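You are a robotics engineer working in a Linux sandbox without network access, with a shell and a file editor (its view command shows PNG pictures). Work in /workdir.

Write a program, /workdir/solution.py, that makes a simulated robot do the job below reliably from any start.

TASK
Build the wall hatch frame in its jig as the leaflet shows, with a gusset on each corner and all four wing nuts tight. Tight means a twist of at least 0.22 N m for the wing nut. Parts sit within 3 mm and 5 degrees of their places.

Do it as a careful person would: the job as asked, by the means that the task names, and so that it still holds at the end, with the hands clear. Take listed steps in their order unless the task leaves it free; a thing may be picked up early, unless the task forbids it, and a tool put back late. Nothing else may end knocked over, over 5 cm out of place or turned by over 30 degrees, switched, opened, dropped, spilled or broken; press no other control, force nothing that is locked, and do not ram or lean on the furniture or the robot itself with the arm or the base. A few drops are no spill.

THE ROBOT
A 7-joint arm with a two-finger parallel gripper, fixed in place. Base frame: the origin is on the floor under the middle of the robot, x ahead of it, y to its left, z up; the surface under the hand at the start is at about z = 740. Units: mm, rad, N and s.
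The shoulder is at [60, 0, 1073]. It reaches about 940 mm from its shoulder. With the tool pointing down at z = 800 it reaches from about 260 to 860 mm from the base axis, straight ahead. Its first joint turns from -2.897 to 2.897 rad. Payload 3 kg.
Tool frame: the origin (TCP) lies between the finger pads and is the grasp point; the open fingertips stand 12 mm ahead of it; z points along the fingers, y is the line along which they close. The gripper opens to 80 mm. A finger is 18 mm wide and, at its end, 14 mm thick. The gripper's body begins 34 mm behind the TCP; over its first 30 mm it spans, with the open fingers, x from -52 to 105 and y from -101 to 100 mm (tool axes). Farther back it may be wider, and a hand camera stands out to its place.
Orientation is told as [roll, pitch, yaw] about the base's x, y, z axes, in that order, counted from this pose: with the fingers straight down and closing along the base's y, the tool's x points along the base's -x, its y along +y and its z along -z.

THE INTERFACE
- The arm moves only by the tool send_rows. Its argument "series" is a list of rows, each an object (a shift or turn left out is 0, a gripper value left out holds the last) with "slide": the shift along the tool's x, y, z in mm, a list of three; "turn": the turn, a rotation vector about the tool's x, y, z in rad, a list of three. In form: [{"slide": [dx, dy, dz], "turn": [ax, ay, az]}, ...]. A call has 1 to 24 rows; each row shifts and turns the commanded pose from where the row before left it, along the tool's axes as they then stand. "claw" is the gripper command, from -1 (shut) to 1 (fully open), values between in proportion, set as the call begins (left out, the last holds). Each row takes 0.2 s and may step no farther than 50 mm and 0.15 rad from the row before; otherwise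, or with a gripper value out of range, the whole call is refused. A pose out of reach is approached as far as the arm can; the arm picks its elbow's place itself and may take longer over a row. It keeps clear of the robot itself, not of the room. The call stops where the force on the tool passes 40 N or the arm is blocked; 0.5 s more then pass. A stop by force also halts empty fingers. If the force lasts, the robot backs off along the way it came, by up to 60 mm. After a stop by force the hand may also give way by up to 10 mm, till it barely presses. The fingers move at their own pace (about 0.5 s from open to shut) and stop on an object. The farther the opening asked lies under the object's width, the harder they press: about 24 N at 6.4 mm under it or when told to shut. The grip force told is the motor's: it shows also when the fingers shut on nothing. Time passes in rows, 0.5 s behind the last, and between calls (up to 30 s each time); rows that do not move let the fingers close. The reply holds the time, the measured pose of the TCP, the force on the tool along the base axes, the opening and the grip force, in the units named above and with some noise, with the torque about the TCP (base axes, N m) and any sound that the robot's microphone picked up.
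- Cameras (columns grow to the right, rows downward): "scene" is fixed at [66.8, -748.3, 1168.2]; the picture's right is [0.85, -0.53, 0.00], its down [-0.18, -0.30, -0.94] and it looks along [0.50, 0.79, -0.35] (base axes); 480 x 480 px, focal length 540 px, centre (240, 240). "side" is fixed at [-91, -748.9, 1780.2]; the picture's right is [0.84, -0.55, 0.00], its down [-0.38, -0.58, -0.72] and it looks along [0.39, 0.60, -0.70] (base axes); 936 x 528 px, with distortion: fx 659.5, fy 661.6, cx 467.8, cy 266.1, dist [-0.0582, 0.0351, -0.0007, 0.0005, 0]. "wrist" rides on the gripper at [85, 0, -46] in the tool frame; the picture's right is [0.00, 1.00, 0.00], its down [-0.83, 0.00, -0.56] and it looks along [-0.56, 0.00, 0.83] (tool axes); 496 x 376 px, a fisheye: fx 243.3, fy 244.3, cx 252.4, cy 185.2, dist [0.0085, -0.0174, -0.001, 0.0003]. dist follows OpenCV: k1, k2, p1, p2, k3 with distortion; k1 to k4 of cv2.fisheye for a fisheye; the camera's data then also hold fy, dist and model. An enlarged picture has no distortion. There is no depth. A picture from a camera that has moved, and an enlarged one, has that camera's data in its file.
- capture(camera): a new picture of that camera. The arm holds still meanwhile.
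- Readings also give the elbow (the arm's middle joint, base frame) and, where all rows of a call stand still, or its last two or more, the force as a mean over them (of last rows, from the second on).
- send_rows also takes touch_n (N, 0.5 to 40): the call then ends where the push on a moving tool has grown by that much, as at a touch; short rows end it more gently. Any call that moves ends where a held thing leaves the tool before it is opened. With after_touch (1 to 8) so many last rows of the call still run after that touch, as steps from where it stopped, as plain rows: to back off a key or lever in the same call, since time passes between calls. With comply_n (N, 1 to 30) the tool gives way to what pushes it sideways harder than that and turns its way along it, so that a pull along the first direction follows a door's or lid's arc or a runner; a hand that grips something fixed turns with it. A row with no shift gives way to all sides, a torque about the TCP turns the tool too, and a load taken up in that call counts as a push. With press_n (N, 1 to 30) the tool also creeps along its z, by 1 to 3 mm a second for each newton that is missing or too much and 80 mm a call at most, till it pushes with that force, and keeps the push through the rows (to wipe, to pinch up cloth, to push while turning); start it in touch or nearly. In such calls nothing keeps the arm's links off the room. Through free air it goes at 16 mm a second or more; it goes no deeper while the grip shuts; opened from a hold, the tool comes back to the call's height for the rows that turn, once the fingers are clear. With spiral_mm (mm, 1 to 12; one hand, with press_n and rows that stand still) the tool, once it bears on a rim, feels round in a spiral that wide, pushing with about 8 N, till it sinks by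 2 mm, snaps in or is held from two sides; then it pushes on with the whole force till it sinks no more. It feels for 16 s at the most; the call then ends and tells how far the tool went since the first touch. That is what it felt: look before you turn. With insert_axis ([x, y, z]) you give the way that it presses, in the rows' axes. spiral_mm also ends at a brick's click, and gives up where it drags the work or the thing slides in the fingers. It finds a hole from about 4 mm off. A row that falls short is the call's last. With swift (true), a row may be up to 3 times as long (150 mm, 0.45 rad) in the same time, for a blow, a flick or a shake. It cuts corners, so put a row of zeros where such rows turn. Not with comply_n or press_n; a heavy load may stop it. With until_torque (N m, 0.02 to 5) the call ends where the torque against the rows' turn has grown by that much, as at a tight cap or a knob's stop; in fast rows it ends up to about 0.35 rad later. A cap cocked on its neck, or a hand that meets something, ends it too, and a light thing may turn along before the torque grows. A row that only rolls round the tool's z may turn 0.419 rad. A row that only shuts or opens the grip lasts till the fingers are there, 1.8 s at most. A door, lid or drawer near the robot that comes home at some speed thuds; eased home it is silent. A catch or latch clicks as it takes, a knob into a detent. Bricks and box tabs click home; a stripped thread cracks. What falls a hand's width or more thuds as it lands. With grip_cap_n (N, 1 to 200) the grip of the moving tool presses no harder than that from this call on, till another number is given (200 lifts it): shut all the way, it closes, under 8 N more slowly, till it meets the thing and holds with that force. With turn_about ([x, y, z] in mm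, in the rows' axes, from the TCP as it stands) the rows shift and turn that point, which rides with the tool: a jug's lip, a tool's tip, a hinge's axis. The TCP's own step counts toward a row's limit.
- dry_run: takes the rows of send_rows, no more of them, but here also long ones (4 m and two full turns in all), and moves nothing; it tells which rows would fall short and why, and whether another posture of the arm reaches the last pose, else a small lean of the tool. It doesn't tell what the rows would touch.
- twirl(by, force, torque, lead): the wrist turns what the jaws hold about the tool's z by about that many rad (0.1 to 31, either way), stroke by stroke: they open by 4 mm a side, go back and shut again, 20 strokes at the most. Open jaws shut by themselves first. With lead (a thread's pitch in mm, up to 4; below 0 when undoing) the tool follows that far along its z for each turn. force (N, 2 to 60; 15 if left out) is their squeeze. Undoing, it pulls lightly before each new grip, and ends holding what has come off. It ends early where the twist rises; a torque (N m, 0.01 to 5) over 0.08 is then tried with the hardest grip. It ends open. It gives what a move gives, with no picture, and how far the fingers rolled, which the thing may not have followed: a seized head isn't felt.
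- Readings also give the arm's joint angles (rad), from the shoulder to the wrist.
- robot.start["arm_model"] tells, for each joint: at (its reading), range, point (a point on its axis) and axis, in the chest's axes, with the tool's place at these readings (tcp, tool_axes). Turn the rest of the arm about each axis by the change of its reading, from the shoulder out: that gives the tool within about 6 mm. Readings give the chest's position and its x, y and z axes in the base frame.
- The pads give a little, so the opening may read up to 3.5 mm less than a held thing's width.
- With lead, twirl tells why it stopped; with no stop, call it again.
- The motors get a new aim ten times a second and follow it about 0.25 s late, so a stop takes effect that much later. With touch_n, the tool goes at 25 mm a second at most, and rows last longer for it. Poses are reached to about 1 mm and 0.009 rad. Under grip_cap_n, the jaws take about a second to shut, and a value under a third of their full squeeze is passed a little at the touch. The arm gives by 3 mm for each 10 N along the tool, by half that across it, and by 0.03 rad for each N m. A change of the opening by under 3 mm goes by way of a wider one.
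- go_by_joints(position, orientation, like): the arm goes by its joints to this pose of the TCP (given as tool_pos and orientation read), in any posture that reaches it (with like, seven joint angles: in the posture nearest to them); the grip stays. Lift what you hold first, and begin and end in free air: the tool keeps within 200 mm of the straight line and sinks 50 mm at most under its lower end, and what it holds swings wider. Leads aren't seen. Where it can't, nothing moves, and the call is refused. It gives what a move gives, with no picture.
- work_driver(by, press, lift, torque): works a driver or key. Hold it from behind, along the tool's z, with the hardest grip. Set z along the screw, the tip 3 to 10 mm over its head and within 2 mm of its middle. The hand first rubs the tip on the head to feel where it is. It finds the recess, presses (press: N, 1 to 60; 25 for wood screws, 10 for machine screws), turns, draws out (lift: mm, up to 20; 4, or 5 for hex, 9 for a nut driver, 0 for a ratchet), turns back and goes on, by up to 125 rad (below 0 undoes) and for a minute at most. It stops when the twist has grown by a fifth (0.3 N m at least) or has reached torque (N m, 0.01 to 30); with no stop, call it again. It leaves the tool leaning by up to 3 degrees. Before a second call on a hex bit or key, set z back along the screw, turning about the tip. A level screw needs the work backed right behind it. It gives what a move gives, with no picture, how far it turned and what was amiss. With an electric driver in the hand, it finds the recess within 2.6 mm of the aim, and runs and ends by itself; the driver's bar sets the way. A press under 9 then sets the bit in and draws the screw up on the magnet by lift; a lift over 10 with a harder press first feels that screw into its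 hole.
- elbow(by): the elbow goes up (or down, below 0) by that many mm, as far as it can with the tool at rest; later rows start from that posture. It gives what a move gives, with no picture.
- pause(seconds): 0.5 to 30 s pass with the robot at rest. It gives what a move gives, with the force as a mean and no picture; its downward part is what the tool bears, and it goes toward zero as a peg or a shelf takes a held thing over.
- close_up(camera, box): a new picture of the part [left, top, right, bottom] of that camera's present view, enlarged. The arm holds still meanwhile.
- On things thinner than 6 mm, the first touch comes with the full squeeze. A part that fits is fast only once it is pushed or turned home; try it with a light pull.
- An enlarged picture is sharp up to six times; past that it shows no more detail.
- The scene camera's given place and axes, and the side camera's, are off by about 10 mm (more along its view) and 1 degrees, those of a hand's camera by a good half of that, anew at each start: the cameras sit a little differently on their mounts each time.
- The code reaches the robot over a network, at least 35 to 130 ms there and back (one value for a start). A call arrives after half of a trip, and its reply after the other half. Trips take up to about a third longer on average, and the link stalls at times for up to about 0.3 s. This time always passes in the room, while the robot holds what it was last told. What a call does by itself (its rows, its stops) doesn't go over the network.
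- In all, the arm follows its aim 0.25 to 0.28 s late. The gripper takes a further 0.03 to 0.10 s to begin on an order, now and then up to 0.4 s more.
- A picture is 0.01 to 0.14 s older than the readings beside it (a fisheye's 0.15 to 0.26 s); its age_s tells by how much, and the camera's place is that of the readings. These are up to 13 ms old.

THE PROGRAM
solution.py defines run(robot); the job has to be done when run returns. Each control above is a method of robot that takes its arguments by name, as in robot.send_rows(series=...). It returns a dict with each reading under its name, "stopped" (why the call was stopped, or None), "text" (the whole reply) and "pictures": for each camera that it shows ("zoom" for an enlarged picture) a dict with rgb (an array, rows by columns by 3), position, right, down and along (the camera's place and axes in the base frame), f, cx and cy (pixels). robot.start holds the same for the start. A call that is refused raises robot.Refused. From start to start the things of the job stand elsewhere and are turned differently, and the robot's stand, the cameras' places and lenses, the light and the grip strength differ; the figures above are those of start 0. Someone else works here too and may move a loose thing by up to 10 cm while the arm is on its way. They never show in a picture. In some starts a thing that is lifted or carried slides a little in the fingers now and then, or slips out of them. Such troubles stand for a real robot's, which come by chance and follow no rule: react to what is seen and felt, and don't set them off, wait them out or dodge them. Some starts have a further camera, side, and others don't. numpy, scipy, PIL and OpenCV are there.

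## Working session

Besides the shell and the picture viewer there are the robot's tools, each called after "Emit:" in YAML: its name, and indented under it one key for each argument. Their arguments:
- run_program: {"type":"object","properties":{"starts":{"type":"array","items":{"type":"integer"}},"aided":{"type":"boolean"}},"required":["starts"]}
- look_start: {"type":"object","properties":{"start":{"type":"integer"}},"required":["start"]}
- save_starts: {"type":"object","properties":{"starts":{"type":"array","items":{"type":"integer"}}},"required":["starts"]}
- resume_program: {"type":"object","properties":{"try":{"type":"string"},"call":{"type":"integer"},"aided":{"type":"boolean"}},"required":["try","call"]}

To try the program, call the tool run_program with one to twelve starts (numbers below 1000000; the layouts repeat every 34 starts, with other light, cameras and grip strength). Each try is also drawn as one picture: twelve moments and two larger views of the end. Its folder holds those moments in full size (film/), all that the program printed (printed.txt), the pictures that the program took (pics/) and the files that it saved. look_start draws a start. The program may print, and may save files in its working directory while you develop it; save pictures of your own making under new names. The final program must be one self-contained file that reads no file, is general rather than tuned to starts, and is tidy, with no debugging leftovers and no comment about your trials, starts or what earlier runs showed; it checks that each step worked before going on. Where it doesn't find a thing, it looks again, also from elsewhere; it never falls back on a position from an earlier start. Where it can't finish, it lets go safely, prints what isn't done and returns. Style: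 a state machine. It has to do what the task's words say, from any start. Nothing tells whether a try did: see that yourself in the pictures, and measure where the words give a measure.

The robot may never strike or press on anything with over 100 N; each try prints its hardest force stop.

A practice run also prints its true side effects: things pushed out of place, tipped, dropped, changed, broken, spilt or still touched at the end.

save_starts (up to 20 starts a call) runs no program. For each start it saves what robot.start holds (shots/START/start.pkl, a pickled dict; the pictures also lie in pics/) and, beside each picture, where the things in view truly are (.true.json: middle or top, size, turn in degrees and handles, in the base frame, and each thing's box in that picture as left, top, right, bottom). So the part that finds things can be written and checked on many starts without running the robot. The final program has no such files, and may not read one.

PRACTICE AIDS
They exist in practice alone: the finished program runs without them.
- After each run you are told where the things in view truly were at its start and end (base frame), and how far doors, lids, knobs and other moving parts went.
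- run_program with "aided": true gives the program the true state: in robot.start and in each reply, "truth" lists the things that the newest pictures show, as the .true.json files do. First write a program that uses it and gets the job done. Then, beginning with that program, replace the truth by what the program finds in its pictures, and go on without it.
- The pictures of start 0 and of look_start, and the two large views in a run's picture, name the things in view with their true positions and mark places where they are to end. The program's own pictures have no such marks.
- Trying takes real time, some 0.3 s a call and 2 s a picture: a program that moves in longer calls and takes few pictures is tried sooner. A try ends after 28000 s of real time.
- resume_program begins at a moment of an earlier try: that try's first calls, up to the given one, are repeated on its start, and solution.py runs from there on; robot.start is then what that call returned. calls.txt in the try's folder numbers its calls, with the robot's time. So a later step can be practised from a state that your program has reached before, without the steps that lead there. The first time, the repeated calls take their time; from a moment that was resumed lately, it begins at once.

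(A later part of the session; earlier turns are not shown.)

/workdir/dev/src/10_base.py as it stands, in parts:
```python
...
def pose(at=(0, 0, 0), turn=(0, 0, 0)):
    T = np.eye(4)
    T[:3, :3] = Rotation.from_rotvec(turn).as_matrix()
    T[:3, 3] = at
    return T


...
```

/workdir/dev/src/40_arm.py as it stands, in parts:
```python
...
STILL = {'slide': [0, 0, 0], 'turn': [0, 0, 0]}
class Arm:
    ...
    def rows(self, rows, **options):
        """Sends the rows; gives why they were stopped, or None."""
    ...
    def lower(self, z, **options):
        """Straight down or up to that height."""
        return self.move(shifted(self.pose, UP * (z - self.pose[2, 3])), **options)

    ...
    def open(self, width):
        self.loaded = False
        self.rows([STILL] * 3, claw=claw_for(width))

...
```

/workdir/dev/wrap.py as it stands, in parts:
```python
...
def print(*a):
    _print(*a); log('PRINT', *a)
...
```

```bash
cd /workdir/dev; cat src/40_arm.py; cat wrap.py build.py x1.py lg.sh sm.py
```

```text
# ---------------------------------------------------------------- the arm

SHOULDER = np.array([60., 0., 1073.])
UPPER_ARM, FOREARM, FOREARM_BEND, WRIST_OFFSET, WRIST_TO_TCP = 326.6, 392.8, 0.2116, 88., 207.
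ROLL_MIDDLE, ROLL_HALF_RANGE = 0.785, 2.86             # of the tool's yaw, counted from the way the arm points


def bearing(point):
    return np.arctan2(point[1] - SHOULDER[1], point[0] - SHOULDER[0])


def wrist_yaw(T):
    """The tool's yaw, unwound so that the last joint stays within its range."""
    middle = bearing(T[:3, 3]) + ROLL_MIDDLE
    return middle + wrap(tool_angles(T)[0] - middle)


def strain(T):
    """How hard the tool pose is to reach with the elbow up: 0 if easy, 1 or more if not at all."""
    hub, z = T[:3, 3] - WRIST_TO_TCP * T[:3, 2] - SHOULDER, T[:3, 2]
    out = unit(hub * (1, 1, 0))
    offset = unit(out - z * (out @ z))
    for _ in range(4):
        wrist = hub - WRIST_OFFSET * offset
        stretch, ahead = norm(wrist), unit(wrist * (1, 1, 0))
        cosine = (FOREARM ** 2 + stretch ** 2 - UPPER_ARM ** 2) / (2 * FOREARM * stretch)
        slope = np.arcsin(wrist[2] / stretch) - np.arccos(min(cosine, 1)) - FOREARM_BEND
        forearm = ahead * np.cos(slope) + UP * np.sin(slope)
        offset = unit(forearm - z * (forearm @ z))
    bend = np.arccos(forearm @ z) * np.sign(offset @ out - 0.3)
    roll = abs(wrap(np.arctan2(-offset @ T[:3, 1], -offset @ T[:3, 0]) - ROLL_MIDDLE))
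    return max(0, (stretch - 690) / 23, (250 - stretch) / 35, (0.2 - bend) / 0.15, (roll - ROLL_HALF_RANGE + 0.5) / 0.3)


class Setback(Exception):
    """A step has not worked."""


STILL = {'slide': [0, 0, 0], 'turn': [0, 0, 0]}


class Arm:
    def __init__(self, robot):
        self.robot = robot
        self.loaded = False                  # whether the fingers should have something between them
        self.read(robot.start)
        self.mount = told_mount(robot.start['pictures']['wrist'], self.pose)

    def read(self, reply):
        self.pose = tool_pose(reply['tool_pos'], *reply['orientation'][::-1])
        self.force, self.torque = np.array(reply.get('mean force', reply['contact_force'])), np.array(reply['wrist_torque'])
        self.width = reply['width']
        if self.loaded and self.width < 1:
            self.loaded = False
            raise Setback('the part has slipped out of the fingers')
        return reply['stopped']

    def rows(self, rows, **options):
        """Sends the rows; gives why they were stopped, or None."""
        for i in range(0, len(rows), 24):
            try:
                stopped = self.read(self.robot.send_rows(series=rows[i:i + 24], **options))
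            except self.robot.Refused as refusal:
                raise Setback(f'a move was refused: {refusal}') from None
            if stopped:
                return stopped

    def move(self, *goals, step=45., **options):
        """Straight from goal to goal, easing in and out of each."""
        path = [self.pose]
        for goal in goals:
            path += between(path[-1], goal, step)
        return self.rows([row(inv(a) @ b) for a, b in zip(path, path[1:])] + [STILL] * 2, **options)

    def settle(self, goal, within, lever=30., tries=9):
        """Moves toward the goal till a point `lever` from the TCP is that near on the level."""
        for attempt in range(tries):
            miss, turn = (goal - self.pose)[:3, 3], turn_of(goal @ inv(self.pose))
            if norm(miss[:2]) + lever * abs(turn[2]) < within * (1 + attempt / tries) and abs(miss[2]) < 1 and norm(turn) < 0.015:
                break
            share = 0.7 if attempt else 1
            self.move(pose(self.pose[:3, 3] + share * miss, share * turn) @ shifted(self.pose, -self.pose[:3, 3]), step=20)

    def lower(self, z, **options):
        """Straight down or up to that height."""
        return self.move(shifted(self.pose, UP * (z - self.pose[2, 3])), **options)

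    def wiggle(self, over, middle, radius, yaw, push):
        """Presses down over that pose while the point `middle` goes twice round a circle and swings by the yaw."""
        level = shifted(over, UP * (self.pose - over)[2, 3])
        goals = [pose(middle + radius * np.array([np.cos(t), np.sin(t), 0]), UP * yaw * np.sin(t / 2)) @ shifted(level, -middle)
                 for t in np.arange(12) * PI / 3]
        self.move(*goals, level, press_n=float(push), insert_axis=(-UP @ self.pose[:3, :3]).tolist())

    def roll(self, by, step=0.4, **options):
        """Turns about the tool's z, once the fingers have done what they are told."""
        return self.rows([STILL] * 2 * ('claw' in options) + roll_rows(by, step) + [STILL] * 3, **options)

    def shut(self):
        self.rows([STILL] * 3, claw=-1)

    def open(self, width):
        self.loaded = False
        self.rows([STILL] * 3, claw=claw_for(width))

    def look(self, half=135, at=None):
        """An enlarged picture of the hand camera, round its middle or round a point."""
        picture = self.robot.start['pictures']['wrist']
        middle = np.array([picture['cx'], picture['cy']])
        if at is not None:
            way = unit(carry(inv(self.pose @ self.mount), at))
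            middle += picture['f'] * np.arccos(way[2]) * unit(way[:2])
        middle = np.clip(middle, half, np.array(picture['rgb'].shape[1::-1]) - half - (0, max(0, min(20, 376 - 2 * half))))
        box = [int(round(v)) for v in (*(middle - half), *(middle + half))]
        return View(self.robot.close_up(camera='wrist', box=box)['pictures']['zoom'], self.pose, self.width, self.mount)


def claw_for(width):
    return float(np.clip(width / 40 - 1, -1, 1))


def row(T):
    return {'slide': T[:3, 3].tolist(), 'turn': turn_of(T).tolist()}


def roll_rows(by, step):
    n = int(abs(by) / step) + 1
    return [{'turn': [0, 0, float(by / n)]}] * n


def between(A, B, step):
    """Tool poses that lead from A to B, with half steps at both ends."""
    a, b = (np.r_[T[:3, 3], wrist_yaw(T), tool_angles(T)[1:]] for T in (A, B))
    n = int(max(norm(b[:3] - a[:3]) / step, (abs(b[3] - a[3]) + norm(b[4:] - a[4:])) / 0.14)) + 1
    shares = np.r_[np.arange(0.5, n), n] / n if n > 1 else [1]
    return [tool_pose(v[:3], *v[3:]) for v in (a + (b - a) * share for share in shares)]


def looking_at(point, distance, yaw, tilt, mount):
    """The tool pose whose camera looks at the point, tilted from straight down toward the yaw."""
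    T = tool_pose((0, 0, 0), yaw, np.arccos(mount[2, 2]) - tilt)
    camera = T @ mount
    return shifted(T, point - distance * camera[:3, 2] - camera[:3, 3])


# ======== development wrapper ========
import pickle, io, time, sys, base64, zlib, traceback
_LOG = []; _N = [0]; _CALLS = []; _K = {k.name: k for k in (*KINDS, LEAFLET)}; _PIC = [0]; _JOB = [None]
def log(*a):
    _LOG.append(' '.join(str(x) for x in a))
def _r(v, n=1):
    return '[' + ' '.join(f'{x:.{n}f}'.replace('0.', '.', int(abs(x) < .95)) for x in np.ravel(v)) + ']'
def _rel(T):
    j = _JOB[0]
    if j is None or j.jig is None: return _r(T[:3, 3])
    return _r((inv(j.jig) @ T)[:3, 3])
def _ang(T):
    j = _JOB[0]; a = tool_angles(T if j is None or j.jig is None else inv(j.jig) @ T)
    return _r(a[::-1], 3)
class _Proxy:
    def __init__(s, robot):
        s._r = robot; s.start = robot.start; s.Refused = robot.Refused
    def __getattr__(s, name):
        def call(**kw):
            try:
                r = getattr(s._r, name)(**kw)
            except s.Refused as e:
                log('   REFUSED', name, e); raise
            _N[0] += 1
            k = {a: (round(b, 3) if isinstance(b, float) else b) for a, b in kw.items() if a not in ('series', 'camera', 'insert_axis')}
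            if 'series' in kw: k['n'] = len(kw['series'])
            k = ' '.join(f'{a}={b}' for a, b in k.items())
            if 'tool_pos' in r:
                T = tool_pose(r['tool_pos'], *r['orientation'][::-1])
                extra = [l for l in r['text'].split('\n') if l.split(':')[0] not in r and l.strip() and l != r['stopped']]
                st = (r['stopped'] or '').replace('stopped in ', '').replace('the force on the tool changed by as much as was asked', 'TOUCH').split('; the commanded')[0]
                more = {a: b for a, b in r.items() if a not in ('stopped', 'text', 'time', 'tool_pos', 'orientation', 'contact_force', 'wrist_torque', 'width', 'finger_force', 'joint angles', 'elbow', 'chest position', 'chest axes', 'pictures', 'truth', 'mean force') and 'joints allow' not in a and 'stopped in' not in a}
                log(f"  {_N[0]} {name.replace('send_rows', '')} {k} t{r['time']:.0f} {_rel(T)} o{_ang(T)} F{_r(r.get('mean force', r['contact_force']))} M{_r(r['wrist_torque'],2)} w{r['width']} q3 {r['joint angles'][2]:.2f}", st, *extra, more or '')
            elif name not in ('close_up',): log(f'  {_N[0]} {name} {k}', r['text'][:300])
            _CALLS.append((_N[0], name, kw, {a: b for a, b in r.items() if a != 'pictures'}))
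            return r
        return call
class _P(pickle.Pickler):
    def persistent_id(s, o):
        if isinstance(o, Kind): return ('k', o.name)
        if isinstance(o, _Proxy): return ('r', 0)
        if isinstance(o, View): return ('n', 0)
        if isinstance(o, type) and globals().get(o.__name__) is o and o.__module__ == Job.__module__: return ('c', o.__name__)
def _dump(o):
    b = io.BytesIO(); _P(b).dump(o); return zlib.compress(b.getvalue())
def _load(b, robot):
    class U(pickle.Unpickler):
        def persistent_load(s, p):
            return {'k': lambda: _K[p[1]], 'r': lambda: robot, 'n': lambda: None, 'c': lambda: globals()[p[1]]}[p[0]]()
    return U(io.BytesIO(zlib.decompress(b))).load()
_LAST = [0]; _CK = []; _VIEWS = []; _FITS = []
_look = Arm.look
def _look2(s, *a, **k):
    v = _look(s, *a, **k); v.n = _N[0]
    _VIEWS.append(dict(n=v.n, tool=v.tool, width=v.width, mount=s.mount, f=v.focal, c=v.centre + .5)); return v
Arm.look = _look2
_fit = fit
def fit(shape, T, views, *a, **k):
    U, share = _fit(shape, T, views, *a, **k)
    caller = sys._getframe(1).f_code.co_name
    if caller == 'rate': caller = sys._getframe(2).f_code.co_name
    _LAST[0] = share
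    if caller not in ('candidates', '<lambda>', '<listcomp>', '<genexpr>', 'find_leaflet', 'survey', 'take_stock', 'look_in_hand', 'rated', 'search') and views:
        d = inv(T) @ U; name = next((k.name for k in KINDS if k.shape is shape), 'other')
        j = _JOB[0].jig; l = inv(j) @ U
        log(f'   fit {name} view {views[-1].n} share {share:.2f} moved {_r(d[:3,3],2)} {_r(turn_of(d),3)} at {_r(l[:3,3],2)} {yaw_of(l):.3f}')
        _FITS.append((views[-1].n, name, U))
    return U, share
_lih = Job.look_in_hand
def _lih2(s):
    before = s.held; v, share = _lih(s); d = s.held @ inv(before); m = carry(s.held, s.plan.part.kind.inside.mean(0)) - carry(before, s.plan.part.kind.inside.mean(0))
    log(f'   hand {share:.2f} moved {_r(m,2)} {_r(turn_of(d),3)} view {v.n}'); _FITS.append((v.n, s.plan.part.kind.name, s.plan.part.pose)); return v, share
Job.look_in_hand = _lih2
_ts = World.take_stock
def _ts2(s, kind, *a, **k):
    n = len(s.parts); m = s.missing(kind); _ts(s, kind, *a, **k)
    if m: log(f'   stock {kind.name} missing {m}->{s.missing(kind)}', *[_rel(p.pose) + f'{yaw_of(inv(s.jig) @ p.pose):.2f}' for p in s.parts[n:]])
World.take_stock = _ts2
_fs = World.find_stray
def _fs2(s, kind, views, white):
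    ok = _fs(s, kind, views, white)
    if ok:
        p = s.parts[-1]; L = inv(s.jig) @ p.pose; _FITS.extend((v.n, kind.name, p.pose) for v in views)
        log(f'   stray {kind.name} {_r(carry(L, kind.body.mean(0)))} yaw {yaw_of(L):.2f} pitch {-np.arcsin(L[2,0]):.2f} roll {roll_of(L):.2f} merit {rate(kind, p.pose, views, s.occluders(p), white)[1]:.2f} flat {s.settled(kind, p.pose) is not None} views {views[0].n}-{views[-1].n}')
    else: log(f'   stray {kind.name} none')
    return ok
World.find_stray = _fs2
DROP = None
_rows = Arm.rows
def _rows2(s, rows, **k):
    j = _JOB[0]
    if DROP and s.loaded and sys._getframe(3).f_code.co_name == 'bring':
        at = DROP(j)
        if at:
            at = min(at, len(rows) - 4); w = s.width; log(f'   INJECTED drop at row {at}')
            _rows(s, rows[:at], **k); s.loaded = False
            _rows(s, rows[at:at + 2], claw=claw_for(w + 5)); s.loaded = True
            return _rows(s, [STILL] * 4, claw=-1)
    return _rows(s, rows, **k)
Arm.rows = _rows2
_print = print
def print(*a):
    _print(*a); log('PRINT', *a)
class _Stop(BaseException): pass
_step = Job.step
def _step2(s, state):
    name = state.__name__; p = getattr(s, 'plan', None)
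    log(f'{len(_CK)}: {name} @{_N[0]}', (f'{p.part.kind.name} {_rel(p.part.pose)} -> {_rel(p.goal)} {"fit" if p.slot else "TIP" if isinstance(p.grip, Tipping) else "PARK"} grip {_r(p.grip.tool[:3,3])} w{getattr(p.grip, "width", 0):.0f} {_r(getattr(p.grip, "manner", 0),2)} open {p.opening:.0f} cost {p.cost:.1f}' if name == 'approach' else ''))
    _CK.append((_N[0], name, _dump(s.__dict__)))
    if STOP(s, name): raise _Stop
    t = time.process_time(); r = _step(s, state); t = time.process_time() - t
    if t > 3: log(f'   cpu {t:.0f}')
    return r
Job.step = _step2
def run(robot):
    robot = _Proxy(robot); t0 = time.time()
    try:
        if RESUME:
            n, name, blob = RESUME; _N[0] = n
            job = Job.__new__(Job); job.__dict__.update(_load(base64.b64decode(blob), robot)); _JOB[0] = job
            robot.start = dict(robot.start); robot.start['pictures'] = {'wrist': dict(f=243.3, cx=252.4, cy=185.2, rgb=np.zeros((376, 496, 3)))}
            state = getattr(job, name)
        else:
            job = _JOB[0] = Job(robot); state = job.find_jig
        if TEST: TEST(job)
        else: job.run(state)
    except _Stop: pass
    except Exception: print(traceback.format_exc()[-900:])
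    finally:
        open('log.txt', 'w').write('\n'.join(_LOG) + '\n')
        pickle.dump(dict(ck=_CK, calls=_CALLS, views=_VIEWS, fits=_FITS, last=_dump(_JOB[0].__dict__)), open('dev.pkl', 'wb'))
        print('calls', _N[0], 'real', round(time.time() - t0))
RESUME = TEST = None
def STOP(job, name): return False
"""build.py [final] [-r RUN CK] [-x extra.py] [-s 'stop expression']"""
import sys,glob,pickle,base64
a=sys.argv[1:]
s=''.join(open(f).read() for f in sorted(glob.glob('/workdir/dev/src/*.py')))
if 'final' not in a:
    s+=open('/workdir/dev/wrap.py').read()
    if '-r' in a:
        i=a.index('-r'); d=pickle.load(open(f'/workdir/runs/{a[i+1]}/dev.pkl','rb'))
        n,name,blob=d['ck'][int(a[i+2])] if a[i+2].isdigit() else (d['calls'][-1][0],a[i+2],d['last'])
        s+=f'RESUME = ({n}, {name!r}, {base64.b64encode(blob)!r})\n'; print('resume',a[i+1],'call',n,name)
    if '-s' in a: s+=f"def STOP(job, name): return {a[a.index('-s')+1]}\n"
    if '-x' in a: s+=open(a[a.index('-x')+1]).read()
compile(s,'solution.py','exec'); open('/workdir/solution.py','w').write(s)
def TEST(job):
    job.world.chance = np.random.default_rng(0); job.risen = []; job.inspected = INNER_STUD; job.plans_made = 0; job.plan = None
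    job.run(job.search)
#!/bin/bash
# compact log of the newest (or named) run
d=${1:-$(ls /workdir/runs | tail -1)}
sed -E 's/ q3 [-0-9.]+//; s/ t[0-9]+ / /; s/ n=[0-9]+//; s/  +/ /g; s/share //' /workdir/runs/$d/log.txt
"""sm.py RUNPREFIX [all]: a line a part (only odd ones unless all)"""
import sys,re,glob
for d in sorted(glob.glob(f'/workdir/runs/{sys.argv[1]}*')):
    L=open(d+'/log.txt').read().split('\n'); print(d.split('/')[-1]); out=[]; st=''
    for l in L:
        m=re.match(r'(\d+): (\w+) @(\d+) ?(.*)',l)
        if m:
            st=m[2]
            if st=='approach':
                g=re.match(r'(.*?) \[(\S+) (\S+) .*?-> \[(\S+) (\S+) .*\] (\w+) grip.* (w\S+) .*cost (\S+)',m[4])
                out.append([f' {m[1]}@{m[3]} {g[1][:5]} ({float(g[2]):.0f},{float(g[3]):.0f})>({float(g[4]):.0f},{float(g[5]):.0f}) c{g[8]}{" "+g[7] if g[6]!="fit" else ""} ',''])
            elif st not in ('choose','survey','find_jig'): out[-1][1]+=dict(grasp='g',bring='b',aim='a',enter='e',press='p',release='r',set_down='S',start_thread='n',tighten='t',next_nut='',finish='',stop='',inspect='',push_home='',tip_up='T').get(st,f' {st}{m[1]} ')
            continue
        if not out: continue
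        if l.startswith('PRINT') or 'REFUSED' in l: out[-1][1]+=' !'+l[6:50]+' '
        if l.startswith('   stray') or 'INJECTED' in l: out[-1][1]+=' {'+re.sub(r' views.*','',l.strip())+'} '
        if re.match(r'  \d+  press_n',l) and st!='start_thread': out[-1][1]+='~'
        if 'sound' in l or 'thud' in l or 'crack' in l: out[-1][1]+='<snd>'
        m=re.match(r'   (fit .*?) view (\d+) share (\S+) moved \[(.*?)\] \[(.*?)\]',l); h=re.match(r'   hand (\S+) moved \[(.*?)\] \[(.*?)\] view (\d+)',l)
        if h: m=[0,'fit hand',h[4],h[1],h[2],h[3]]
        if m and (h or st not in ('aim','inspect')):
            v=[float(x) for x in m[4].split()]; w=[float(x) for x in m[5].split()]; big=max(map(abs,v))
            if float(m[3])<.65 or big>(1.2 if h else 2) or (max(map(abs,w))>.04 and 'wing' not in m[1]): out[-1][1]+=f'[{m[1][4:8]} v{m[2]} {m[3]} {v[0]:.1f},{v[1]:.1f},{v[2]:.1f}'+(f' r{max(w,key=abs):.2f}' if max(map(abs,w))>.02 else '')+']'
    for a,b in out:
        if len(sys.argv)>2 or not re.fullmatch(r'gb(S|a(e~?)+pr|ant+)',b): print(a+b)
```

```bash
cd /workdir/dev; cat src/50_plan.py
```

```text
# ---------------------------------------------------------------- planning: grips, places, and room for the hand

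FRONT_EDGE = -244
BENCH_SPAN = (-425, 500, FRONT_EDGE, 370)          # where parts may lie, in the jig's axes
BENCH_LOOKS = (-90, -120), (-270, -120), (-270, 140), (-90, 140), (110, 140), (310, 140), (310, -120), (110, -120)
FURNITURE = boxes((-423, 900, FRONT_EDGE, 450, -60, -2), (-900, 900, 450, 500, 0, 800),              # bench, wall
                  (-515, -455, -170, -80, -100, 800), (-900, -440, -170, 450, 325, 365),       # the rack beside it
                  (430, 551, 15, 126, 0, 74), (452, 528, -17, 100, 75, 76),                    # printer, its label
                  (428, 472, -141, -69, 0, 30), (507, 554, -151, -69, 0, 32),                  # two cartons
                  (545, 900, 190, 450, 0, 270))                                                # the next job's leaflet
CARRY_HEIGHT = PLATE + BOLT_TOP + 9          # of a carried part's underside, over the bench


class Slot:
    """A part's place in the jig and the poses in which it fits."""

    def __init__(self, kind, at, yaws):
        self.kind, self.poses = kind, [flat(*at, yaw) for yaw in yaws]
        self.part = None


class Joint:
    """How a kind of part goes in: the parts that it joins, where it does, and at what heights over its place
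    it has to pass an edge of theirs."""

    def __init__(self, mates, ends, rims, aside=0.):
        self.mates, self.ends, self.rims, self.aside = mates, np.array(ends, float), rims, aside
        self.lever = max(END_X - DOWEL_X, norm(self.ends[1] - self.ends[0]) / 2)


JOINTS = {RAIL: Joint((), [(-87, 0, 0), (87, 0, 0)], [10]),
          END_STUD: Joint((RAIL,), [(-RAIL_Y, 0, 0), (RAIL_Y, 0, 0)], [TALL, 19], aside=-0.3),
          INNER_STUD: Joint((RAIL,), [(-RAIL_Y, 0, 0), (RAIL_Y, 0, 0)], [TALL, 19]),
          BLOCK: Joint((END_STUD, INNER_STUD), [(-38.5, 0, 0), (38.5, 0, 0)], [26]),
          GUSSET: Joint((RAIL,), [GUSSET_HOLE] * 2, [BOLT_TOP - TALL, 8]),
          NUT: Joint((RAIL,), [(0, 0, 0)] * 2, [BOLT_TOP - TALL - GUSSET_THICK])}


def frame_slots():
    ends = [(a, b) for b in (1, -1) for a in SIGNS]
    gussets = []
    for a, b in ends:
        yaw = np.arctan2(b, a) + 3 * PI / 4
        gussets.append(Slot(GUSSET, (a * END_X, b * RAIL_Y, TALL) - carry(flat(0, 0, 0, yaw), GUSSET_HOLE), [yaw]))
    return ([Slot(RAIL, (0, s * RAIL_Y, 0), (0, PI)) for s in (1, -1)]
            + [Slot(END_STUD, (s * END_X, 0, 0), [s * PI / 2]) for s in SIGNS]
            + [Slot(INNER_STUD, (s * INNER_X, 0, 0), [-s * PI / 2]) for s in SIGNS]
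            + [Slot(BLOCK, (x, y, 12), (0, PI)) for x, y in [(0, 0)] + [(a * 87, b * GROOVE_Y) for a, b in ends]]
            + gussets
            + [Slot(NUT, (a * END_X, b * RAIL_Y, TALL + GUSSET_THICK), np.arange(8) * PI / 4) for a, b in ends])


class Spot:
    """Where the pads can meet a part at that rest: the place of their tips, their turn, the part's width there, how
    poor a hold that is, the most that each figure of a Grip's manner may be, and the most lean for fitting."""

    def __init__(self, at, yaw, width, cost, limits, fitting_lean=-1., rest=np.eye(4)):
        self.at, self.yaw, self.width, self.cost, self.fitting_lean, self.rest = at, yaw, width, cost, fitting_lean, rest
        self.limits = np.array(limits)


def bar_spots(offsets, tips, limits):
    return [Spot((x, 0, tips), 0, 19, abs(x) / 20, limits, 0.5 if abs(x) < 60 else -1)
            for x in {s * x for x in offsets for s in SIGNS}]


BAR_LIMITS, GUSSET_LIMITS = (4, 10, .85, .7, .35), (4, 3, .85, .35, .3)
SPOTS = {RAIL: bar_spots((0, 20, 70, 86), 18, BAR_LIMITS),
         END_STUD: bar_spots((0, 12, 56, 70), 18, BAR_LIMITS),
         INNER_STUD: bar_spots((17, 56, 70), 18, BAR_LIMITS),
         BLOCK: bar_spots((0, 14, 27), 6, (6, 11, .85, .7, .4)) + [Spot((0, 0, 8), PI / 2, 77, 5, (3, 8, .85, 0, 0))],
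         GUSSET: [Spot((-0.25, -12.5, 3), PI / 2, 49.5, 0, GUSSET_LIMITS, 0.5),
                  Spot((-12.5, -0.25, 3), 0, 49.5, 0, GUSSET_LIMITS, 0.5),
                  Spot((-5.9, -5.9, 3), -PI / 4, 54, 1, GUSSET_LIMITS, 0.5)],
         NUT: [Spot((0, 0, 2.5), 0, 13.6, 0, (3, 2.5, .85, .8, .25), 0), Spot((0, 0, 8), PI / 2, 33, 2, (5, 3, .85, .2, .2)),
               *[Spot((x, 0, 6), 0, 3, 6, (1, 2, .6, .4, .25)) for x in (-17.5, 17.5)]]}


class Part:
    def __init__(self, kind, T):
        self.kind, self.pose = kind, T
        self.slot = self.meant = None
        self.in_reach = False                # known to stay so as the frame grows

    def toppled(self):
        return bool(self.kind.falls) and abs(roll_of(self.pose)) > 0.3

    def rest(self):
        return self.kind.rest(roll_of(self.pose) * self.toppled())

    def spots(self):
        """A toppled part is taken from above across whatever it shows to the pads."""
        if not self.toppled():
            return SPOTS[self.kind]
        width, height = self.kind.section(self.rest())
        if self.kind is NUT:
            return [Spot((0, 7, 1.5), PI / 2, 33, 0, (3, 2, .5, .3, .3), rest=self.rest())]
        return [Spot((spot.at[0], 0, max(height / 2 - 9, 3)), 0, width, spot.cost, spot.limits * (1, .6, 1, .7, 1), rest=self.rest())
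                for spot in SPOTS[self.kind] if spot.yaw == 0]


class Grip:
    """A way to hold a part at a spot.  `hold` is the tool's pose in the part's frame.  The manner is how far the pads
    are moved along and up, and how far the hand leans, is skewed and is rolled.  A skewed or rolled hand comes
    at `tool`, round a greater span, and squares the part as it shuts."""

    def __init__(self, spot, flip, manner):
        self.spot, self.flip, self.manner, self.width = spot, flip, np.array(manner, float), spot.width
        along, up, lean, skew, roll = manner
        turned = tool_pose((0, 0, 0), spot.yaw + flip, lean)
        side = np.cross(turned[:3, 1], UP)
        at = spot.at + side * along + UP * (abs(up) + 12 * np.cos(lean) + 9 * abs(np.sin(lean))) - turned[:3, 2] * (6, 6, 0)
        self.hold = inv(spot.rest) @ shifted(turned, at)
        self.tool = inv(spot.rest) @ pose(at, skew * UP) @ pose(turn=roll * side) @ turned
        self.span = spot.width / np.cos(skew) / np.cos(roll) + 22 * np.tan(abs(skew)) + 20 * np.tan(abs(roll))
        self.cost = spot.cost + abs(self.manner) @ (0.2, 0.25, 6, 5, 14)
        self.for_fitting = abs(lean) <= spot.fitting_lean


def grips_at(spots):
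    manners = [np.array([0, up, lean, skew, 0]) for up in (0, 6) for lean in (0, .25, -.25, .5, -.5, .75, -.75)
               for skew in (0, .3, -.3, .6, -.6)]
    return sorted((Grip(spot, flip, manner) for spot in spots for flip in (0, PI) for manner in manners
                   if (abs(manner) <= spot.limits).all()), key=lambda grip: grip.cost)


USUAL_GRIPS = {kind: grips_at(spots) for kind, spots in SPOTS.items()}


class Tipping:
    """A way to roll a lying part a quarter turn over its edge: one fingertip presses on it just inside that edge,
    and follows the arc.  The tool's poses and the part's new pose are in the part's frame."""

    def __init__(self, kind, rest, x, flip):
        width, height = kind.section(rest)
        edge = pose((x, -width / 2, 0))
        tips = [carry(edge @ pose(turn=(t, 0, 0)), (0, 3, height - 1.2)) for t in np.linspace(0, 1.4, 12)]
        self.arc = [inv(rest) @ tool_pose(tip + (0, WIDEST / 2, 12), flip) for tip in tips]
        self.tool, self.clear_of_it = self.arc[0], inv(rest) @ shifted(rest @ self.arc[-1], (0, -4, 2))
        self.result = inv(rest) @ edge @ pose(turn=(PI / 2, 0, 0)) @ inv(edge) @ rest


WIDEST, IMPOSSIBLE = 80.4, 100.


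def pose_cost(tool, span, obstacles, margins=(8, 4)):
    """How awkward it is to bring the hand down to this pose round something so wide, and the opening to use.
    Over IMPOSSIBLE, the cost tells how much room or reach is lacking."""
    hard = max(strain(tool), strain(shifted(tool, 30 * UP)))
    body = min(gap(moved(shifted(tool, z * UP), HAND_BODY), obstacles, 10) for z in (0, 25))
    options = []
    for margin in margins:
        opening = min(span + 2 * margin, WIDEST)
        room = min(margin, gap(moved(tool, finger_boxes(opening)), obstacles, 10))
        lack = max(0, 23 * (hard - 1)) + max(0, 1.5 - body) + max(0, 2 - room)
        options.append((IMPOSSIBLE + lack if lack else 2 * hard + max(0, 7 - body) / 2 + max(0, 6 - room) / 2, opening))
    return min(options)


class Plan:
    """How to take a part, and the pose to put it in: in a slot, or (with no slot) on the bench."""

    def __init__(self, part, grip, opening, goal, slot, cost):
        self.part, self.grip, self.opening, self.goal, self.slot, self.cost = part, grip, opening, goal, slot, cost
        self.origin = part.pose


class World:
    """What is known to be on the bench."""

    def __init__(self, jig, leaflet):
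        self.jig, self.bench = jig, jig @ flat(0, 0, -PLATE)
        self.fixed = np.vstack([moved(self.bench, FURNITURE), moved(jig, JIG.solid), moved(leaflet, LEAFLET.bulk)])
        self.parts, self.slots = [], frame_slots()
        self.misses = []                     # tool poses at which a grasp has failed
        self.chance = np.random.default_rng(0)

    def obstacles(self, without=None):
        return np.vstack([self.fixed] + [moved(p.pose, p.kind.bulk) for p in self.parts if p is not without])

    def occluders(self, without=None):
        return np.vstack([moved(self.jig, JIG.solid)] + [moved(p.pose, p.kind.shape.solid) for p in self.parts if p is not without])

    def obstacles_later(self, part):
        """The obstacles as they will be when it is this part's turn."""
        rank = KINDS.index(part.kind)
        return np.vstack([self.fixed] + [moved(p.pose, p.kind.bulk) for p in self.loose() if KINDS.index(p.kind) > rank]
                         + [moved(self.jig @ s.poses[0], s.kind.bulk) for s in self.slots if KINDS.index(s.kind) <= rank])

    def loose(self, kind=None):
        return [p for p in self.parts if p.slot is None and kind in (None, p.kind)]

    def free_slots(self, kind=None):
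        return [slot for slot in self.slots if slot.part is None and kind in (None, slot.kind)]

    def missing(self, kind):
        return len(self.free_slots(kind)) - len(self.loose(kind))

    def room(self, kind, T):
        """How far a part at T is from the nearest thing; below zero it would be in it."""
        return gap(moved(T, kind.shape.solid), np.vstack([self.fixed[:1], self.occluders()]))

    def likeliest(self, kind, rest, views, white, height, most):
        poses = candidates(kind, rest, views, shifted(self.bench, height * UP), BENCH_SPAN, white)
        return list(islice((T for T in poses if self.room(kind, T) > -9), most))

    def take_stock(self, kind, views, white):
        """Adds the parts of the kind that stand upright on the bench."""
        found = [rate(kind, T, views, self.occluders(), white)
                 for T in self.likeliest(kind, np.eye(4), views, white, 0, kind.count + 5)]
        for T, merit in sorted(found, key=second, reverse=True):
            if merit > 0.3 and self.missing(kind) and self.room(kind, T) > -2.5:
                self.parts.append(Part(kind, T))

    def find_stray(self, kind, views, white):
        """Adds a missing part that may lie in any way and on anything.  Tells whether there was one."""
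        others, middle = self.occluders(), kind.inside.mean(0)
        views = [view.without([(JIG, self.jig)] + [(p.kind.shape, p.pose) for p in self.parts]) for view in views]

        def rated(T):
            T, merit = rate(kind, T, views, others, white, freedom=ANY_WAY, reaches=(6, 4, 2.5, 1.2))
            return T, merit / (1 + (self.room(kind, T) / 7) ** 4)

        def jolted(T):
            turn = self.chance.normal(size=3) * (0.5, 6 / kind.radius, 3 / kind.radius)
            return T @ pose(middle + self.chance.normal(size=3) * (kind.radius / 12, 3, 3), turn) @ pose(-middle)

        found = [rated(T) for roll in (0, *kind.falls) for height in (0, 12, 28, 50)
                 for T in self.likeliest(kind, kind.rest(roll), views, white, height, 3)]
        for kept in 20, 12, 8, 5, 3, 2:
            found = [max([best] + [rated(jolted(best[0])) for _ in range(8)], key=second)
                     for best in sorted(found, key=second, reverse=True)[:kept]]
        T, merit = max(found, key=second, default=(None, 0))
        if merit < 0.42:
            return False
        if kind in (BLOCK, GUSSET) and T[2, 2] < -0.7:
            T = T @ TURNED_OVER[kind]
        part, settled = Part(kind, T), self.settled(kind, T)
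        if settled is not None and not part.toppled():
            part.pose = settled
        self.parts.append(part)
        return True

    def settled(self, kind, T):
        """The pose close to T at which the part lies flat on the bench or the plate, or None."""
        rest = kind.rest(np.round(roll_of(T) / (PI / 2)) * PI / 2)
        body = carry(T, kind.body)
        for level in self.bench[2, 3], self.jig[2, 3]:
            U = flat(0, 0, level, yaw_of(T @ inv(rest))) @ rest
            U = shifted(U, (body - carry(U, kind.body)).mean(0) * (1, 1, 0))
            if abs(body - carry(U, kind.body)).max() < 5:
                return U

    def add_to_frame(self, plan):
        part = plan.part
        part.pose, part.meant, part.slot, plan.slot.part = plan.goal, plan.goal, plan.slot, part

    def mate(self, kind, point):
        """The part of the frame that one of this kind joins at that point."""
        return min((p for p in self.parts if p.slot and p.kind in JOINTS[kind].mates), default=None,
                   key=lambda p: norm((abs(carry(inv(p.pose), point)[:2]) - (p.kind.radius, 0)).clip(0)))

    def seat(self, kind, T):
        """The pose T in the frame, moved as far as the parts that it joins lie off their own places."""
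        ends = carry(T, JOINTS[kind].ends)
        one, other = (carry(mate.pose @ inv(mate.meant), end) - end if mate else np.zeros(3)
                       for end, mate in ((end, self.mate(kind, end)) for end in ends))
        along, middle = ends[1] - ends[0], ends.mean(0)
        turn = np.cross(along, other - one)[2] / (along @ along + 1)
        return pose(middle + (one + other) / 2 * (1, 1, 0), turn * UP) @ shifted(T, -middle) @ flat(0, JOINTS[kind].aside, 0)

    def take_cost(self, T, grip, obstacles):
        tool = T @ grip.tool
        cost, opening = pose_cost(tool, grip.span, obstacles)
        misses = sum(norm((tool - miss)[:3, 3]) + 50 * norm(turn_of(inv(miss) @ tool)) < 10 for miss in self.misses)
        return cost + (grip.cost + 2 * misses) * (1 if cost < IMPOSSIBLE else 0.1), opening

    def easy_to_take(self, kind, T, obstacles, most):
        grips = itertools.takewhile(lambda grip: grip.cost < most, USUAL_GRIPS[kind])
        return any(self.take_cost(T, grip, obstacles)[0] < most for grip in grips)

    def takes(self, part):
        """Cost, opening and grip of the ways to take a part: usual ones and, if all are poor, ones bred from them."""
        obstacles, chance = self.obstacles(part), self.chance

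        def rated(grip):
            return *self.take_cost(part.pose, grip, obstacles), grip

        def bred(takes, size):
            for _ in range(30):
                _, _, grip = takes[min(chance.geometric(0.4), len(takes)) - 1]
                step, limits = size * chance.normal(size=5) * (chance.random(5) < 0.7), grip.spot.limits
                takes.append(rated(Grip(grip.spot, grip.flip, np.clip(grip.manner + step * limits, -limits, limits))))
                takes.sort(key=first)
            return takes

        spots = part.spots()
        takes = sorted(map(rated, grips_at(spots)), key=first)
        if takes[0][0] > 7:
            lines = [[take for take in takes if (take[2].spot, take[2].flip) == (spot, flip)]
                     for spot in spots for flip in (0, PI)]
            for size, kept in zip(np.geomspace(0.8, 0.03, 20), np.geomspace(14, 2, 20)):
                lines = sorted((bred(line, size) for line in lines), key=lambda line: line[0][0])[:round(kept)]
            takes = [line[0] for line in lines]
        return [take for take in takes if take[0] < IMPOSSIBLE]

    def best_slot(self, kind, hold, width, obstacles):
        """Cost, pose and slot of the easiest place for a part that is held so."""
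        return min(((pose_cost(self.jig @ T @ hold, width, obstacles, [4])[0] + 0.01 * i, self.jig @ T, slot)
                    for i, slot in enumerate(self.free_slots(kind)) for T in slot.poses), key=first)

    def plan_fitting(self, part, most=8.):
        """The best way straight into a slot, or None."""
        best, obstacles = None, self.obstacles(part)
        for grip in USUAL_GRIPS[part.kind]:
            if grip.for_fitting and grip.cost + 1 < most:
                cost, opening = self.take_cost(part.pose, grip, obstacles)
                if cost + 1 < most:
                    more, goal, slot = self.best_slot(part.kind, grip.hold, grip.width, obstacles)
                    if cost + more < most:
                        best, most = Plan(part, grip, opening, goal, slot, cost + more), cost + more
        return best

    def tipping(self, kind, T, obstacles):
        """Cost and way of the easiest tipping of a part that lies flat at T."""
        ways = [Tipping(kind, kind.rest(roll_of(T)), x * kind.radius, flip) for x in (0, -.2, .2) for flip in (0, PI)]
        return min(((max(pose_cost(T @ tool, WIDEST - 8, obstacles, [4])[0] for tool in (way.tool, way.clear_of_it))
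                     + IMPOSSIBLE * (gap(moved(shifted(T @ way.result, 6 * UP), kind.bulk), obstacles) < 3) + 0.1 * i, way)
                    for i, way in enumerate(ways[:2] if kind is NUT else ways)), key=first)

    def plan_tipping(self, part):
        T = self.settled(part.kind, part.pose)
        if T is not None:
            cost, way = self.tipping(part.kind, T, self.obstacles(part))
            if cost < IMPOSSIBLE:
                return Plan(part, way, WIDEST, T @ way.result, None, cost)

    def parking(self, part, rest, hold, width):
        """A free place for a part that is held so, where it is easy to take or to tip up; or None."""
        kind, now, later = part.kind, self.obstacles(part), self.obstacles_later(part)
        things = np.vstack([now, later])
        tops = corners(things)[:, 2].reshape(-1, 8).max(1) - self.bench[2, 3]
        lying = kind.rest(np.copysign(PI / 2, roll_of(rest))) if rest[2, 2] < 1 else None
        x, y, _ = carry(inv(self.bench), part.pose[:3, 3])
        places = [*itertools.product(range(-330, 331, 30), range(-200, 131, 30), [0], np.arange(8) * PI / 4),
                  *itertools.product([0], (-20, 0, 20), [PLATE], (0, PI))]
        places.sort(key=lambda place: np.hypot(place[0] - x, place[1] - y))
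        for room, place in itertools.product((25, 10), places):
            frame = self.bench @ flat(*place)
            bulk = moved(frame @ rest, kind.bulk)
            if (gap(bulk, things[tops > place[2] + 1]) > room and carry(inv(self.bench), corners(bulk))[:, 1].min() > FRONT_EDGE + 25
                    and pose_cost(frame @ rest @ hold, width, now, [6])[0] < 3
                    and (self.easy_to_take(kind, frame, later, 1.2) if lying is None else
                         self.tipping(kind, frame @ lying, now)[0] < 3)):
                return frame @ rest

    def plan_parking(self, part):
        for cost, opening, grip in self.takes(part)[:3]:
            goal = self.parking(part, grip.spot.rest, grip.hold, grip.width)
            if goal is not None:
                return Plan(part, grip, opening, goal, None, cost)

    def plans(self):
        """What might be done next, the most pressing first: right what has toppled; fetch out what the growing
        frame would shut in; fit a part of the kind whose turn it is; move it, or a neighbour, to a better place."""
        kind = self.free_slots()[0].kind
        for part in filter(Part.toppled, self.loose()):
            yield self.plan_tipping(part) or self.plan_parking(part)
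        upright = [part for part in self.loose() if not part.toppled()]
        for part in upright:
            part.in_reach = part.in_reach or self.easy_to_take(part.kind, part.pose, self.obstacles_later(part), 7)
            if not part.in_reach and gap(moved(part.pose, part.kind.bulk), moved(self.jig, JIG.solid), 100) < 100:
                yield self.plan_parking(part)
        yield min(filter(None, (self.plan_fitting(part) for part in upright if part.kind is kind)),
                  key=lambda plan: plan.cost, default=None)
        near = [(min(gap(moved(p.pose, p.kind.bulk), moved(q.pose, q.kind.bulk), 60) for q in self.loose(kind)), p) for p in upright]
        yield from (self.plan_parking(part) for apart, part in sorted(near, key=first) if apart < 60)

    def clear(self, tools, load, obstacles):
        """Whether the open hand and its load can be at all these poses."""
        hand = np.vstack([HAND_BODY, boxes((-10, 10, -62, 62, -34, 12)), load])
        return all(strain(T) < 1 and gap(moved(T, hand), obstacles, 10) > 3 for T in tools)

    def hover(self, tool):
        """A pose over this one from which the camera sees what is to be gripped."""
        inward = unit((self.jig[:3, 3] - tool[:3, 3]) * (1, 1, 0))
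        options = [shifted(tool, UP * (self.bench[2, 3] + CARRY_HEIGHT + 22 + up - tool[2, 3]) + inward * back)
                   for back in (0, 20, 40, 70) for up in (0, 25)]
        return next((T for T in options if self.clear([T], boxes(), self.obstacles())), options[0])

    def route(self, start, goal, load, carried):
        """Poses that lead up from the start, across and down to the goal: the lowest and straightest that are clear."""
        obstacles, body = self.obstacles(carried), np.vstack([finger_boxes(0), load])
        middle = carry(self.bench, (0, -60, 0))

        def lifted(T, height, inward):
            lowest = corners(moved(T, body))[:, 2].min() - self.bench[2, 3]
            return shifted(T, UP * max(0, height - lowest) + unit((middle - T[:3, 3]) * (1, 1, 0)) * inward)

        for more, near, far in sorted(itertools.product((0, 20, 60), (0, 50, 110), (0, 50, 110)), key=sum):
            path = [lifted(T, CARRY_HEIGHT + more, inward) for T, inward in ((start, near), (goal, far))]
            if self.clear(path[:1] + between(*path, 40), load, obstacles):
                break
        path = [lifted(start, 60 if near else 0, 0), *path, lifted(goal, 60 if far else 0, 0), goal]
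        return [b for a, b in zip([start] + path, path) if not np.allclose(a, b, atol=0.01)]
```

```bash
cd /workdir/dev; ./lg.sh 023_start6 | cut -c1-220 | head -70; ls /workdir/runs | tail -12
```

```text
0: search @170 
 171 claw=1 [-87.5 -95.9 298.3] o[-.000 .522 1.652] F[-.0 -.0 .7] M[.00 -.03 .02] w79.9 
 173 claw=1 [-264.1 -128.3 294.8] o[-.004 .421 2.066] F[.3 .6 .3] M[.01 .01 .03] w79.9 
 175 claw=1 [-230.9 16.2 267.8] o[-.000 .007 1.883] F[.6 .1 .1] M[.01 .00 .00] w79.9 
 177 claw=1 [-79.0 22.0 275.2] o[.002 .063 1.633] F[.5 -.3 .0] M[-.01 .00 .01] w79.9 
 179 claw=1 [80.2 16.1 271.0] o[.004 .024 1.324] F[-.1 -.1 .3] M[.03 -.03 -.02] w79.9 
 181 claw=1 [233.5 -2.7 253.4] o[-.007 -.100 1.066] F[-.3 -.2 .2] M[.01 -.02 .03] w79.9 
 183 claw=1 [277.5 -163.8 291.5] o[.007 .274 .837] F[-.4 -.2 -.1] M[.00 -.01 .02] w79.9 
 185 claw=1 [112.7 -116.7 296.9] o[-.005 .466 1.176] F[.0 .5 -.1] M[.00 -.02 -.02] w79.9 
 fit inner stud view 186 0.81 moved [-.01 .01 .01] [-.000 -.000 .000] at [250.07 -46.22 -6.43] -1.629
 stray inner stud [264.3 -47.1 6.2] yaw -1.63 pitch 0.01 roll -0.85 merit 0.81 flat False views 172-186
 cpu 59
1: choose @186 
2: approach @186 inner stud [250.1 -46.2 -6.4] -> [-225.8 -50.0 -4.9] PARK grip [-56.0 -2.2 21.0] w41 [.00 .00 .00 .00 .00] open 57 cost 2.8
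 187 claw=0.426 [265.7 11.1 88.7] o[.001 -.003 1.514] F[.1 -.5 -.0] M[-.01 -.03 .02] w56.6 
 fit inner stud view 188 0.83 moved [-.00 -.20 -.23] [.000 .001 -.001] at [249.76 -46.21 -6.43] -1.630
3: grasp @188 
 189 touch_n=4 [270.1 7.0 43.2] o[-.004 -.010 1.515] F[.1 -.0 .0] M[.03 -.02 .03] w56.6 
 190 [266.4 8.7 42.0] o[.001 -.003 1.506] F[.2 -.1 .2] M[.01 -.01 .00] w56.6 
 191 touch_n=4 [267.7 9.4 8.8] o[.002 -.009 1.511] F[-.1 .2 -.0] M[-.01 -.01 -.03] w56.6 
 192 claw=-1 [268.3 9.3 10.0] o[.003 -.009 1.509] F[-.0 .5 .8] M[.03 .02 .00] w37.7 
4: bring @192 
 193 [267.8 9.9 50.6] o[-.003 -.019 1.511] F[-.8 .5 5.4] M[-.08 -.14 .00] w0.0 row 4: the held thing left the tool 
PRINT bring: the part has slipped out of the fingers
5: recover @193 
6: search @193 
 194 claw=1 [268.4 9.8 38.6] o[.005 -.005 1.511] F[-.1 -.2 -.1] M[.00 .03 .00] w22.0 row 2: the force on the tool passed its limit at 40 N (the readings are from after the stop) {'stops so far': '1, the hardest at 40 N'}
PRINT search: the hand was stopped on its way
7: recover @194 
8: search @194 
 195 claw=1 [-88.1 -97.5 295.8] o[-.002 .515 1.657] F[-.4 .3 .5] M[.03 -.02 -.01] w79.9 {'stops so far': '1, the hardest at 40 N'}
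 197 claw=1 [-265.9 -125.7 299.3] o[-.002 .427 2.064] F[.2 .2 -.1] M[.01 .00 .00] w79.9 {'stops so far': '1, the hardest at 40 N'}
 199 claw=1 [-228.0 11.5 266.7] o[-.000 .005 1.888] F[.6 -.1 -.1] M[.02 .03 -.02] w79.9 {'stops so far': '1, the hardest at 40 N'}
 201 claw=1 [-78.0 23.0 277.8] o[.003 .063 1.621] F[.2 -.4 -.0] M[-.04 -.01 .02] w79.9 {'stops so far': '1, the hardest at 40 N'}
 203 claw=1 [81.0 18.2 267.6] o[.002 .025 1.333] F[-.4 -.0 .0] M[-.05 -.03 -.01] w79.9 {'stops so far': '1, the hardest at 40 N'}
 205 claw=1 [234.7 -4.9 249.8] o[-.005 -.096 1.062] F[.0 -.3 .1] M[-.01 -.03 .00] w79.9 {'stops so far': '1, the hardest at 40 N'}
 207 claw=1 [272.0 -157.7 292.9] o[.004 .274 .834] F[-.1 -.0 .1] M[.01 .00 -.01] w79.9 {'stops so far': '1, the hardest at 40 N'}
 209 claw=1 [116.1 -117.9 298.5] o[-.007 .457 1.178] F[-.1 .3 .2] M[.00 -.02 .03] w79.9 {'stops so far': '1, the hardest at 40 N'}
 fit inner stud view 210 0.66 moved [-.46 .33 .00] [.000 .000 .002] at [258.93 -46.84 -12.00] -1.665
 stray inner stud [258.6 -47.3 7.0] yaw -1.67 pitch 0.00 roll 0.00 merit 0.66 flat True views 196-210
 cpu 67
9: choose @210 
10: approach @210 inner stud [258.6 -47.3 -12.0] -> [-43.5 .0 .0] fit grip [-56.0 .0 30.0] w19 [.00 .00 .00 .00 .00] open 35 cost 3.9
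 211 claw=-0.125 [262.6 3.8 87.4] o[.008 .002 1.480] F[.7 -.4 -.3] M[.01 -.02 .01] w35.1 {'stops so far': '1, the hardest at 40 N'}
 fit inner stud view 212 0.88 moved [-.57 .02 -.00] [-.000 .000 .002] at [258.63 -46.70 -12.00] -1.665
11: grasp @212 
 213 touch_n=4 [261.5 12.1 41.8] o[-.003 -.000 1.480] F[.1 -.1 -.3] M[.00 -.02 -.01] w35.1 {'stops so far': '1, the hardest at 40 N'}
 214 [264.5 8.2 40.8] o[-.004 -.000 1.471] F[.0 .0 .1] M[.03 .01 -.02] w35.1 {'stops so far': '1, the hardest at 40 N'}
 215 [265.1 8.9 41.8] o[.004 -.005 1.480] F[.1 -.1 .1] M[-.01 .02 -.01] w35.1 {'stops so far': '1, the hardest at 40 N'}
 216 touch_n=4 [262.3 9.3 17.6] o[.002 .002 1.474] F[-.0 .1 -.3] M[-.01 .02 -.04] w35.1 {'stops so far': '1, the hardest at 40 N'}
 217 [264.4 9.0 17.4] o[-.005 .007 1.474] F[.1 -.1 .1] M[.02 .02 -.02] w35.1 {'stops so far': '1, the hardest at 40 N'}
 218 claw=-1 [264.4 9.0 17.3] o[-.005 .007 1.474] F[-.3 -.1 -.0] M[.00 .01 .00] w18.4 {'stops so far': '1, the hardest at 40 N'}
 hand 0.95 moved [-.25 -.00 -.00] [-.000 -.002 -.000] view 219
12: bring @219 
 220 [15.2 -45.4 96.0] o[-.006 .011 -2.181] F[.6 1.0 -.6] M[.00 .02 .00] w18.4 {'stops so far': '1, the hardest at 40 N'}
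 221 [-44.1 -59.0 75.2] o[-.002 .012 -1.574] F[.1 -.1 -1.0] M[.03 .04 -.02] w18.4 {'stops so far': '1, the hardest at 40 N'}
13: aim @221 
 hand 0.93 moved [-.25 .00 -.00] [-.000 -.002 .000] view 222
 fit rail view 222 0.00 moved [.00 .00 .00] [-.000 .000 -.000] at [-.21 90.34 .00] -0.003
 fit rail view 222 0.79 moved [-.07 -.30 .00] [.000 .000 .001] at [.19 -90.99 .00] -0.000
14: enter @222 
 223 [-42.6 -55.4 71.1] o[-.002 .011 -1.564] F[.2 -.2 -.6] M[-.01 .06 .01] w18.4 {'stops so far': '1, the hardest at 40 N'}
 224 [-43.5 -54.4 70.8] o[-.002 .011 -1.564] F[.0 .0 -.6] M[-.05 .04 -.01] w18.4 {'stops so far': '1, the hardest at 40 N'}
 225 [-42.8 -55.3 70.2] o[-.002 .011 -1.564] F[-.0 -.1 -.6] M[.01 .02 .02] w18.4 {'stops so far': '1, the hardest at 40 N'}
 226 [-43.4 -56.1 69.9] o[.005 .004 -1.574] F[-.2 -.1 -.7] M[.01 .03 .00] w18.4 {'stops so far': '1, the hardest at 40 N'}
 227 touch_n=1.3 [-42.8 -55.4 62.2] o[.005 .004 -1.574] F[.0 -.1 -.6] M[-.01 .06 -.03] w18.4 {'stops so far': '1, the hardest at 40 N'}
15: enter @227 
 228 [-43.4 -56.5 51.2] o[.000 .016 -1.565] F[-.0 .2 -.7] M[.00 .03 -.02] w18.4 {'stops so far': '1, the hardest at 40 N'}
 229 [-42.8 -55.7 51.0] o[-.002 .016 -1.566] F[.1 -.2 -.8] M[-.03 .06 -.03] w18.4 {'stops so far': '1, the hardest at 40 N'}
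 230 [-42.9 -55.7 50.9] o[.005 .009 -1.576] F[-.0 -.0 -.6] M[.00 .01 .01] w18.4 {'stops so far': '1, the hardest at 40 N'}
019_start1
020_start1
021_start1
022_start0
022_start1
022_start2
022_start3
022_start4
022_start5
022_start6
022_start7
023_start6
```

```bash
cd /workdir/dev; cat > x2.py <<'E'
def TEST(job):
    r = job.arm.robot
    r.capture(camera='wrist'); r.pause(seconds=0.5)
    for cam in ('scene','side'):
        try: r.capture(camera=cam)
        except Exception as e: print(e)
    job.arm.rows([STILL]*3)
    job.arm.lower(job.arm.pose[2,3]+20, step=4, touch_n=5)
    r.capture(camera='wrist')
    job.arm.open(80)
    r.capture(camera='wrist')
E
python3 build.py -r 023_start6 5 -x x2.py; grep -n "^19[2-5]\|^ *19[2-5]" /workdir/runs/023_start6/calls.txt | cut -c1-200
```

```text
resume 023_start6 call 193 recover
192:192 353.4 s send_rows
193:193 354.7 s send_rows
194:194 355.6 s send_rows
195:195 359.0 s send_rows
```

Emit:
resume_program:
  try: "023_start6"
  call: 193

```text
start 6: the program ran to its end; ended at 361 s after 9 calls; force stops 0; side effects: none; picture: runs/024_start6/film.png
truly, at the start (base frame, mm): notched rail middle [585.0, 153.0, 768.0], turned 6.0 degrees; drilled end stud middle [685.0, 255.0, 759.0], turned -6.0 degrees; grooved inner stud middle [570.0, -247.0, 759.0], turned 11.0 degrees; notched rail middle [555.0, 202.0, 768.0], turned 0.0 degrees; drilled end stud middle [562.0, 326.0, 759.0], turned 5.0 degrees; grooved inner stud middle [549.0, -303.0, 759.0], turned 0.0 degrees; short blocking piece middle [525.0, -347.0, 753.0], turned 1.0 degrees; short blocking piece middle [449.0, -106.0, 753.0], turned -89.0 degrees; short blocking piece middle [764.0, -364.0, 753.0], turned -111.0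 degrees; short blocking piece middle [544.0, -427.0, 753.0], turned -48.0 degrees; short blocking piece middle [626.0, -384.0, 753.0], turned 90.0 degrees; corner gusset middle [421.0, 74.0, 746.0], turned 153.0 degrees; corner gusset middle [424.0, -2.0, 746.0], turned -93.0 degrees; corner gusset middle [385.0, -77.0, 746.0], turned -83.0 degrees; corner gusset middle [380.0, -212.0, 746.0], turned 118.0 degrees; wing nut middle [404.0, 247.0, 749.0], turned -119.0 degrees
truly, at the end (base frame, mm): notched rail middle [489.0, -55.0, 780.0], turned -90.0 degrees; drilled end stud middle [580.0, 76.0, 771.0], turned 180.0 degrees; grooved inner stud middle [579.0, -99.0, 771.0], turned 0.0 degrees; notched rail middle [671.0, -55.0, 780.0], turned -90.0 degrees; drilled end stud middle [580.0, -186.0, 771.0], turned 0.0 degrees; grooved inner stud middle [533.0, -313.0, 759.0], turned -5.0 degrees; short blocking piece middle [525.0, -349.0, 753.0], turned -1.0 degrees; short blocking piece middle [409.0, -355.0, 753.0], turned -90.0 degrees; short blocking piece middle [764.0, -364.0, 753.0], turned -111.0 degrees; short blocking piece middle [544.0, -427.0, 753.0], turned -48.0 degrees; short blocking piece middle [626.0, -384.0, 753.0], turned 90.0 degrees; corner gusset middle [421.0, 74.0, 746.0], turned 153.0 degrees; corner gusset middle [424.0, -2.0, 746.0], turned -93.0 degrees; corner gusset middle [385.0, -77.0, 746.0], turned -83.0 degrees; corner gusset middle [380.0, -212.0, 746.0], turned 118.0 degrees; wing nut middle [404.0, 247.0, 749.0], turned -119.0 degrees
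calls 202 real 9
```

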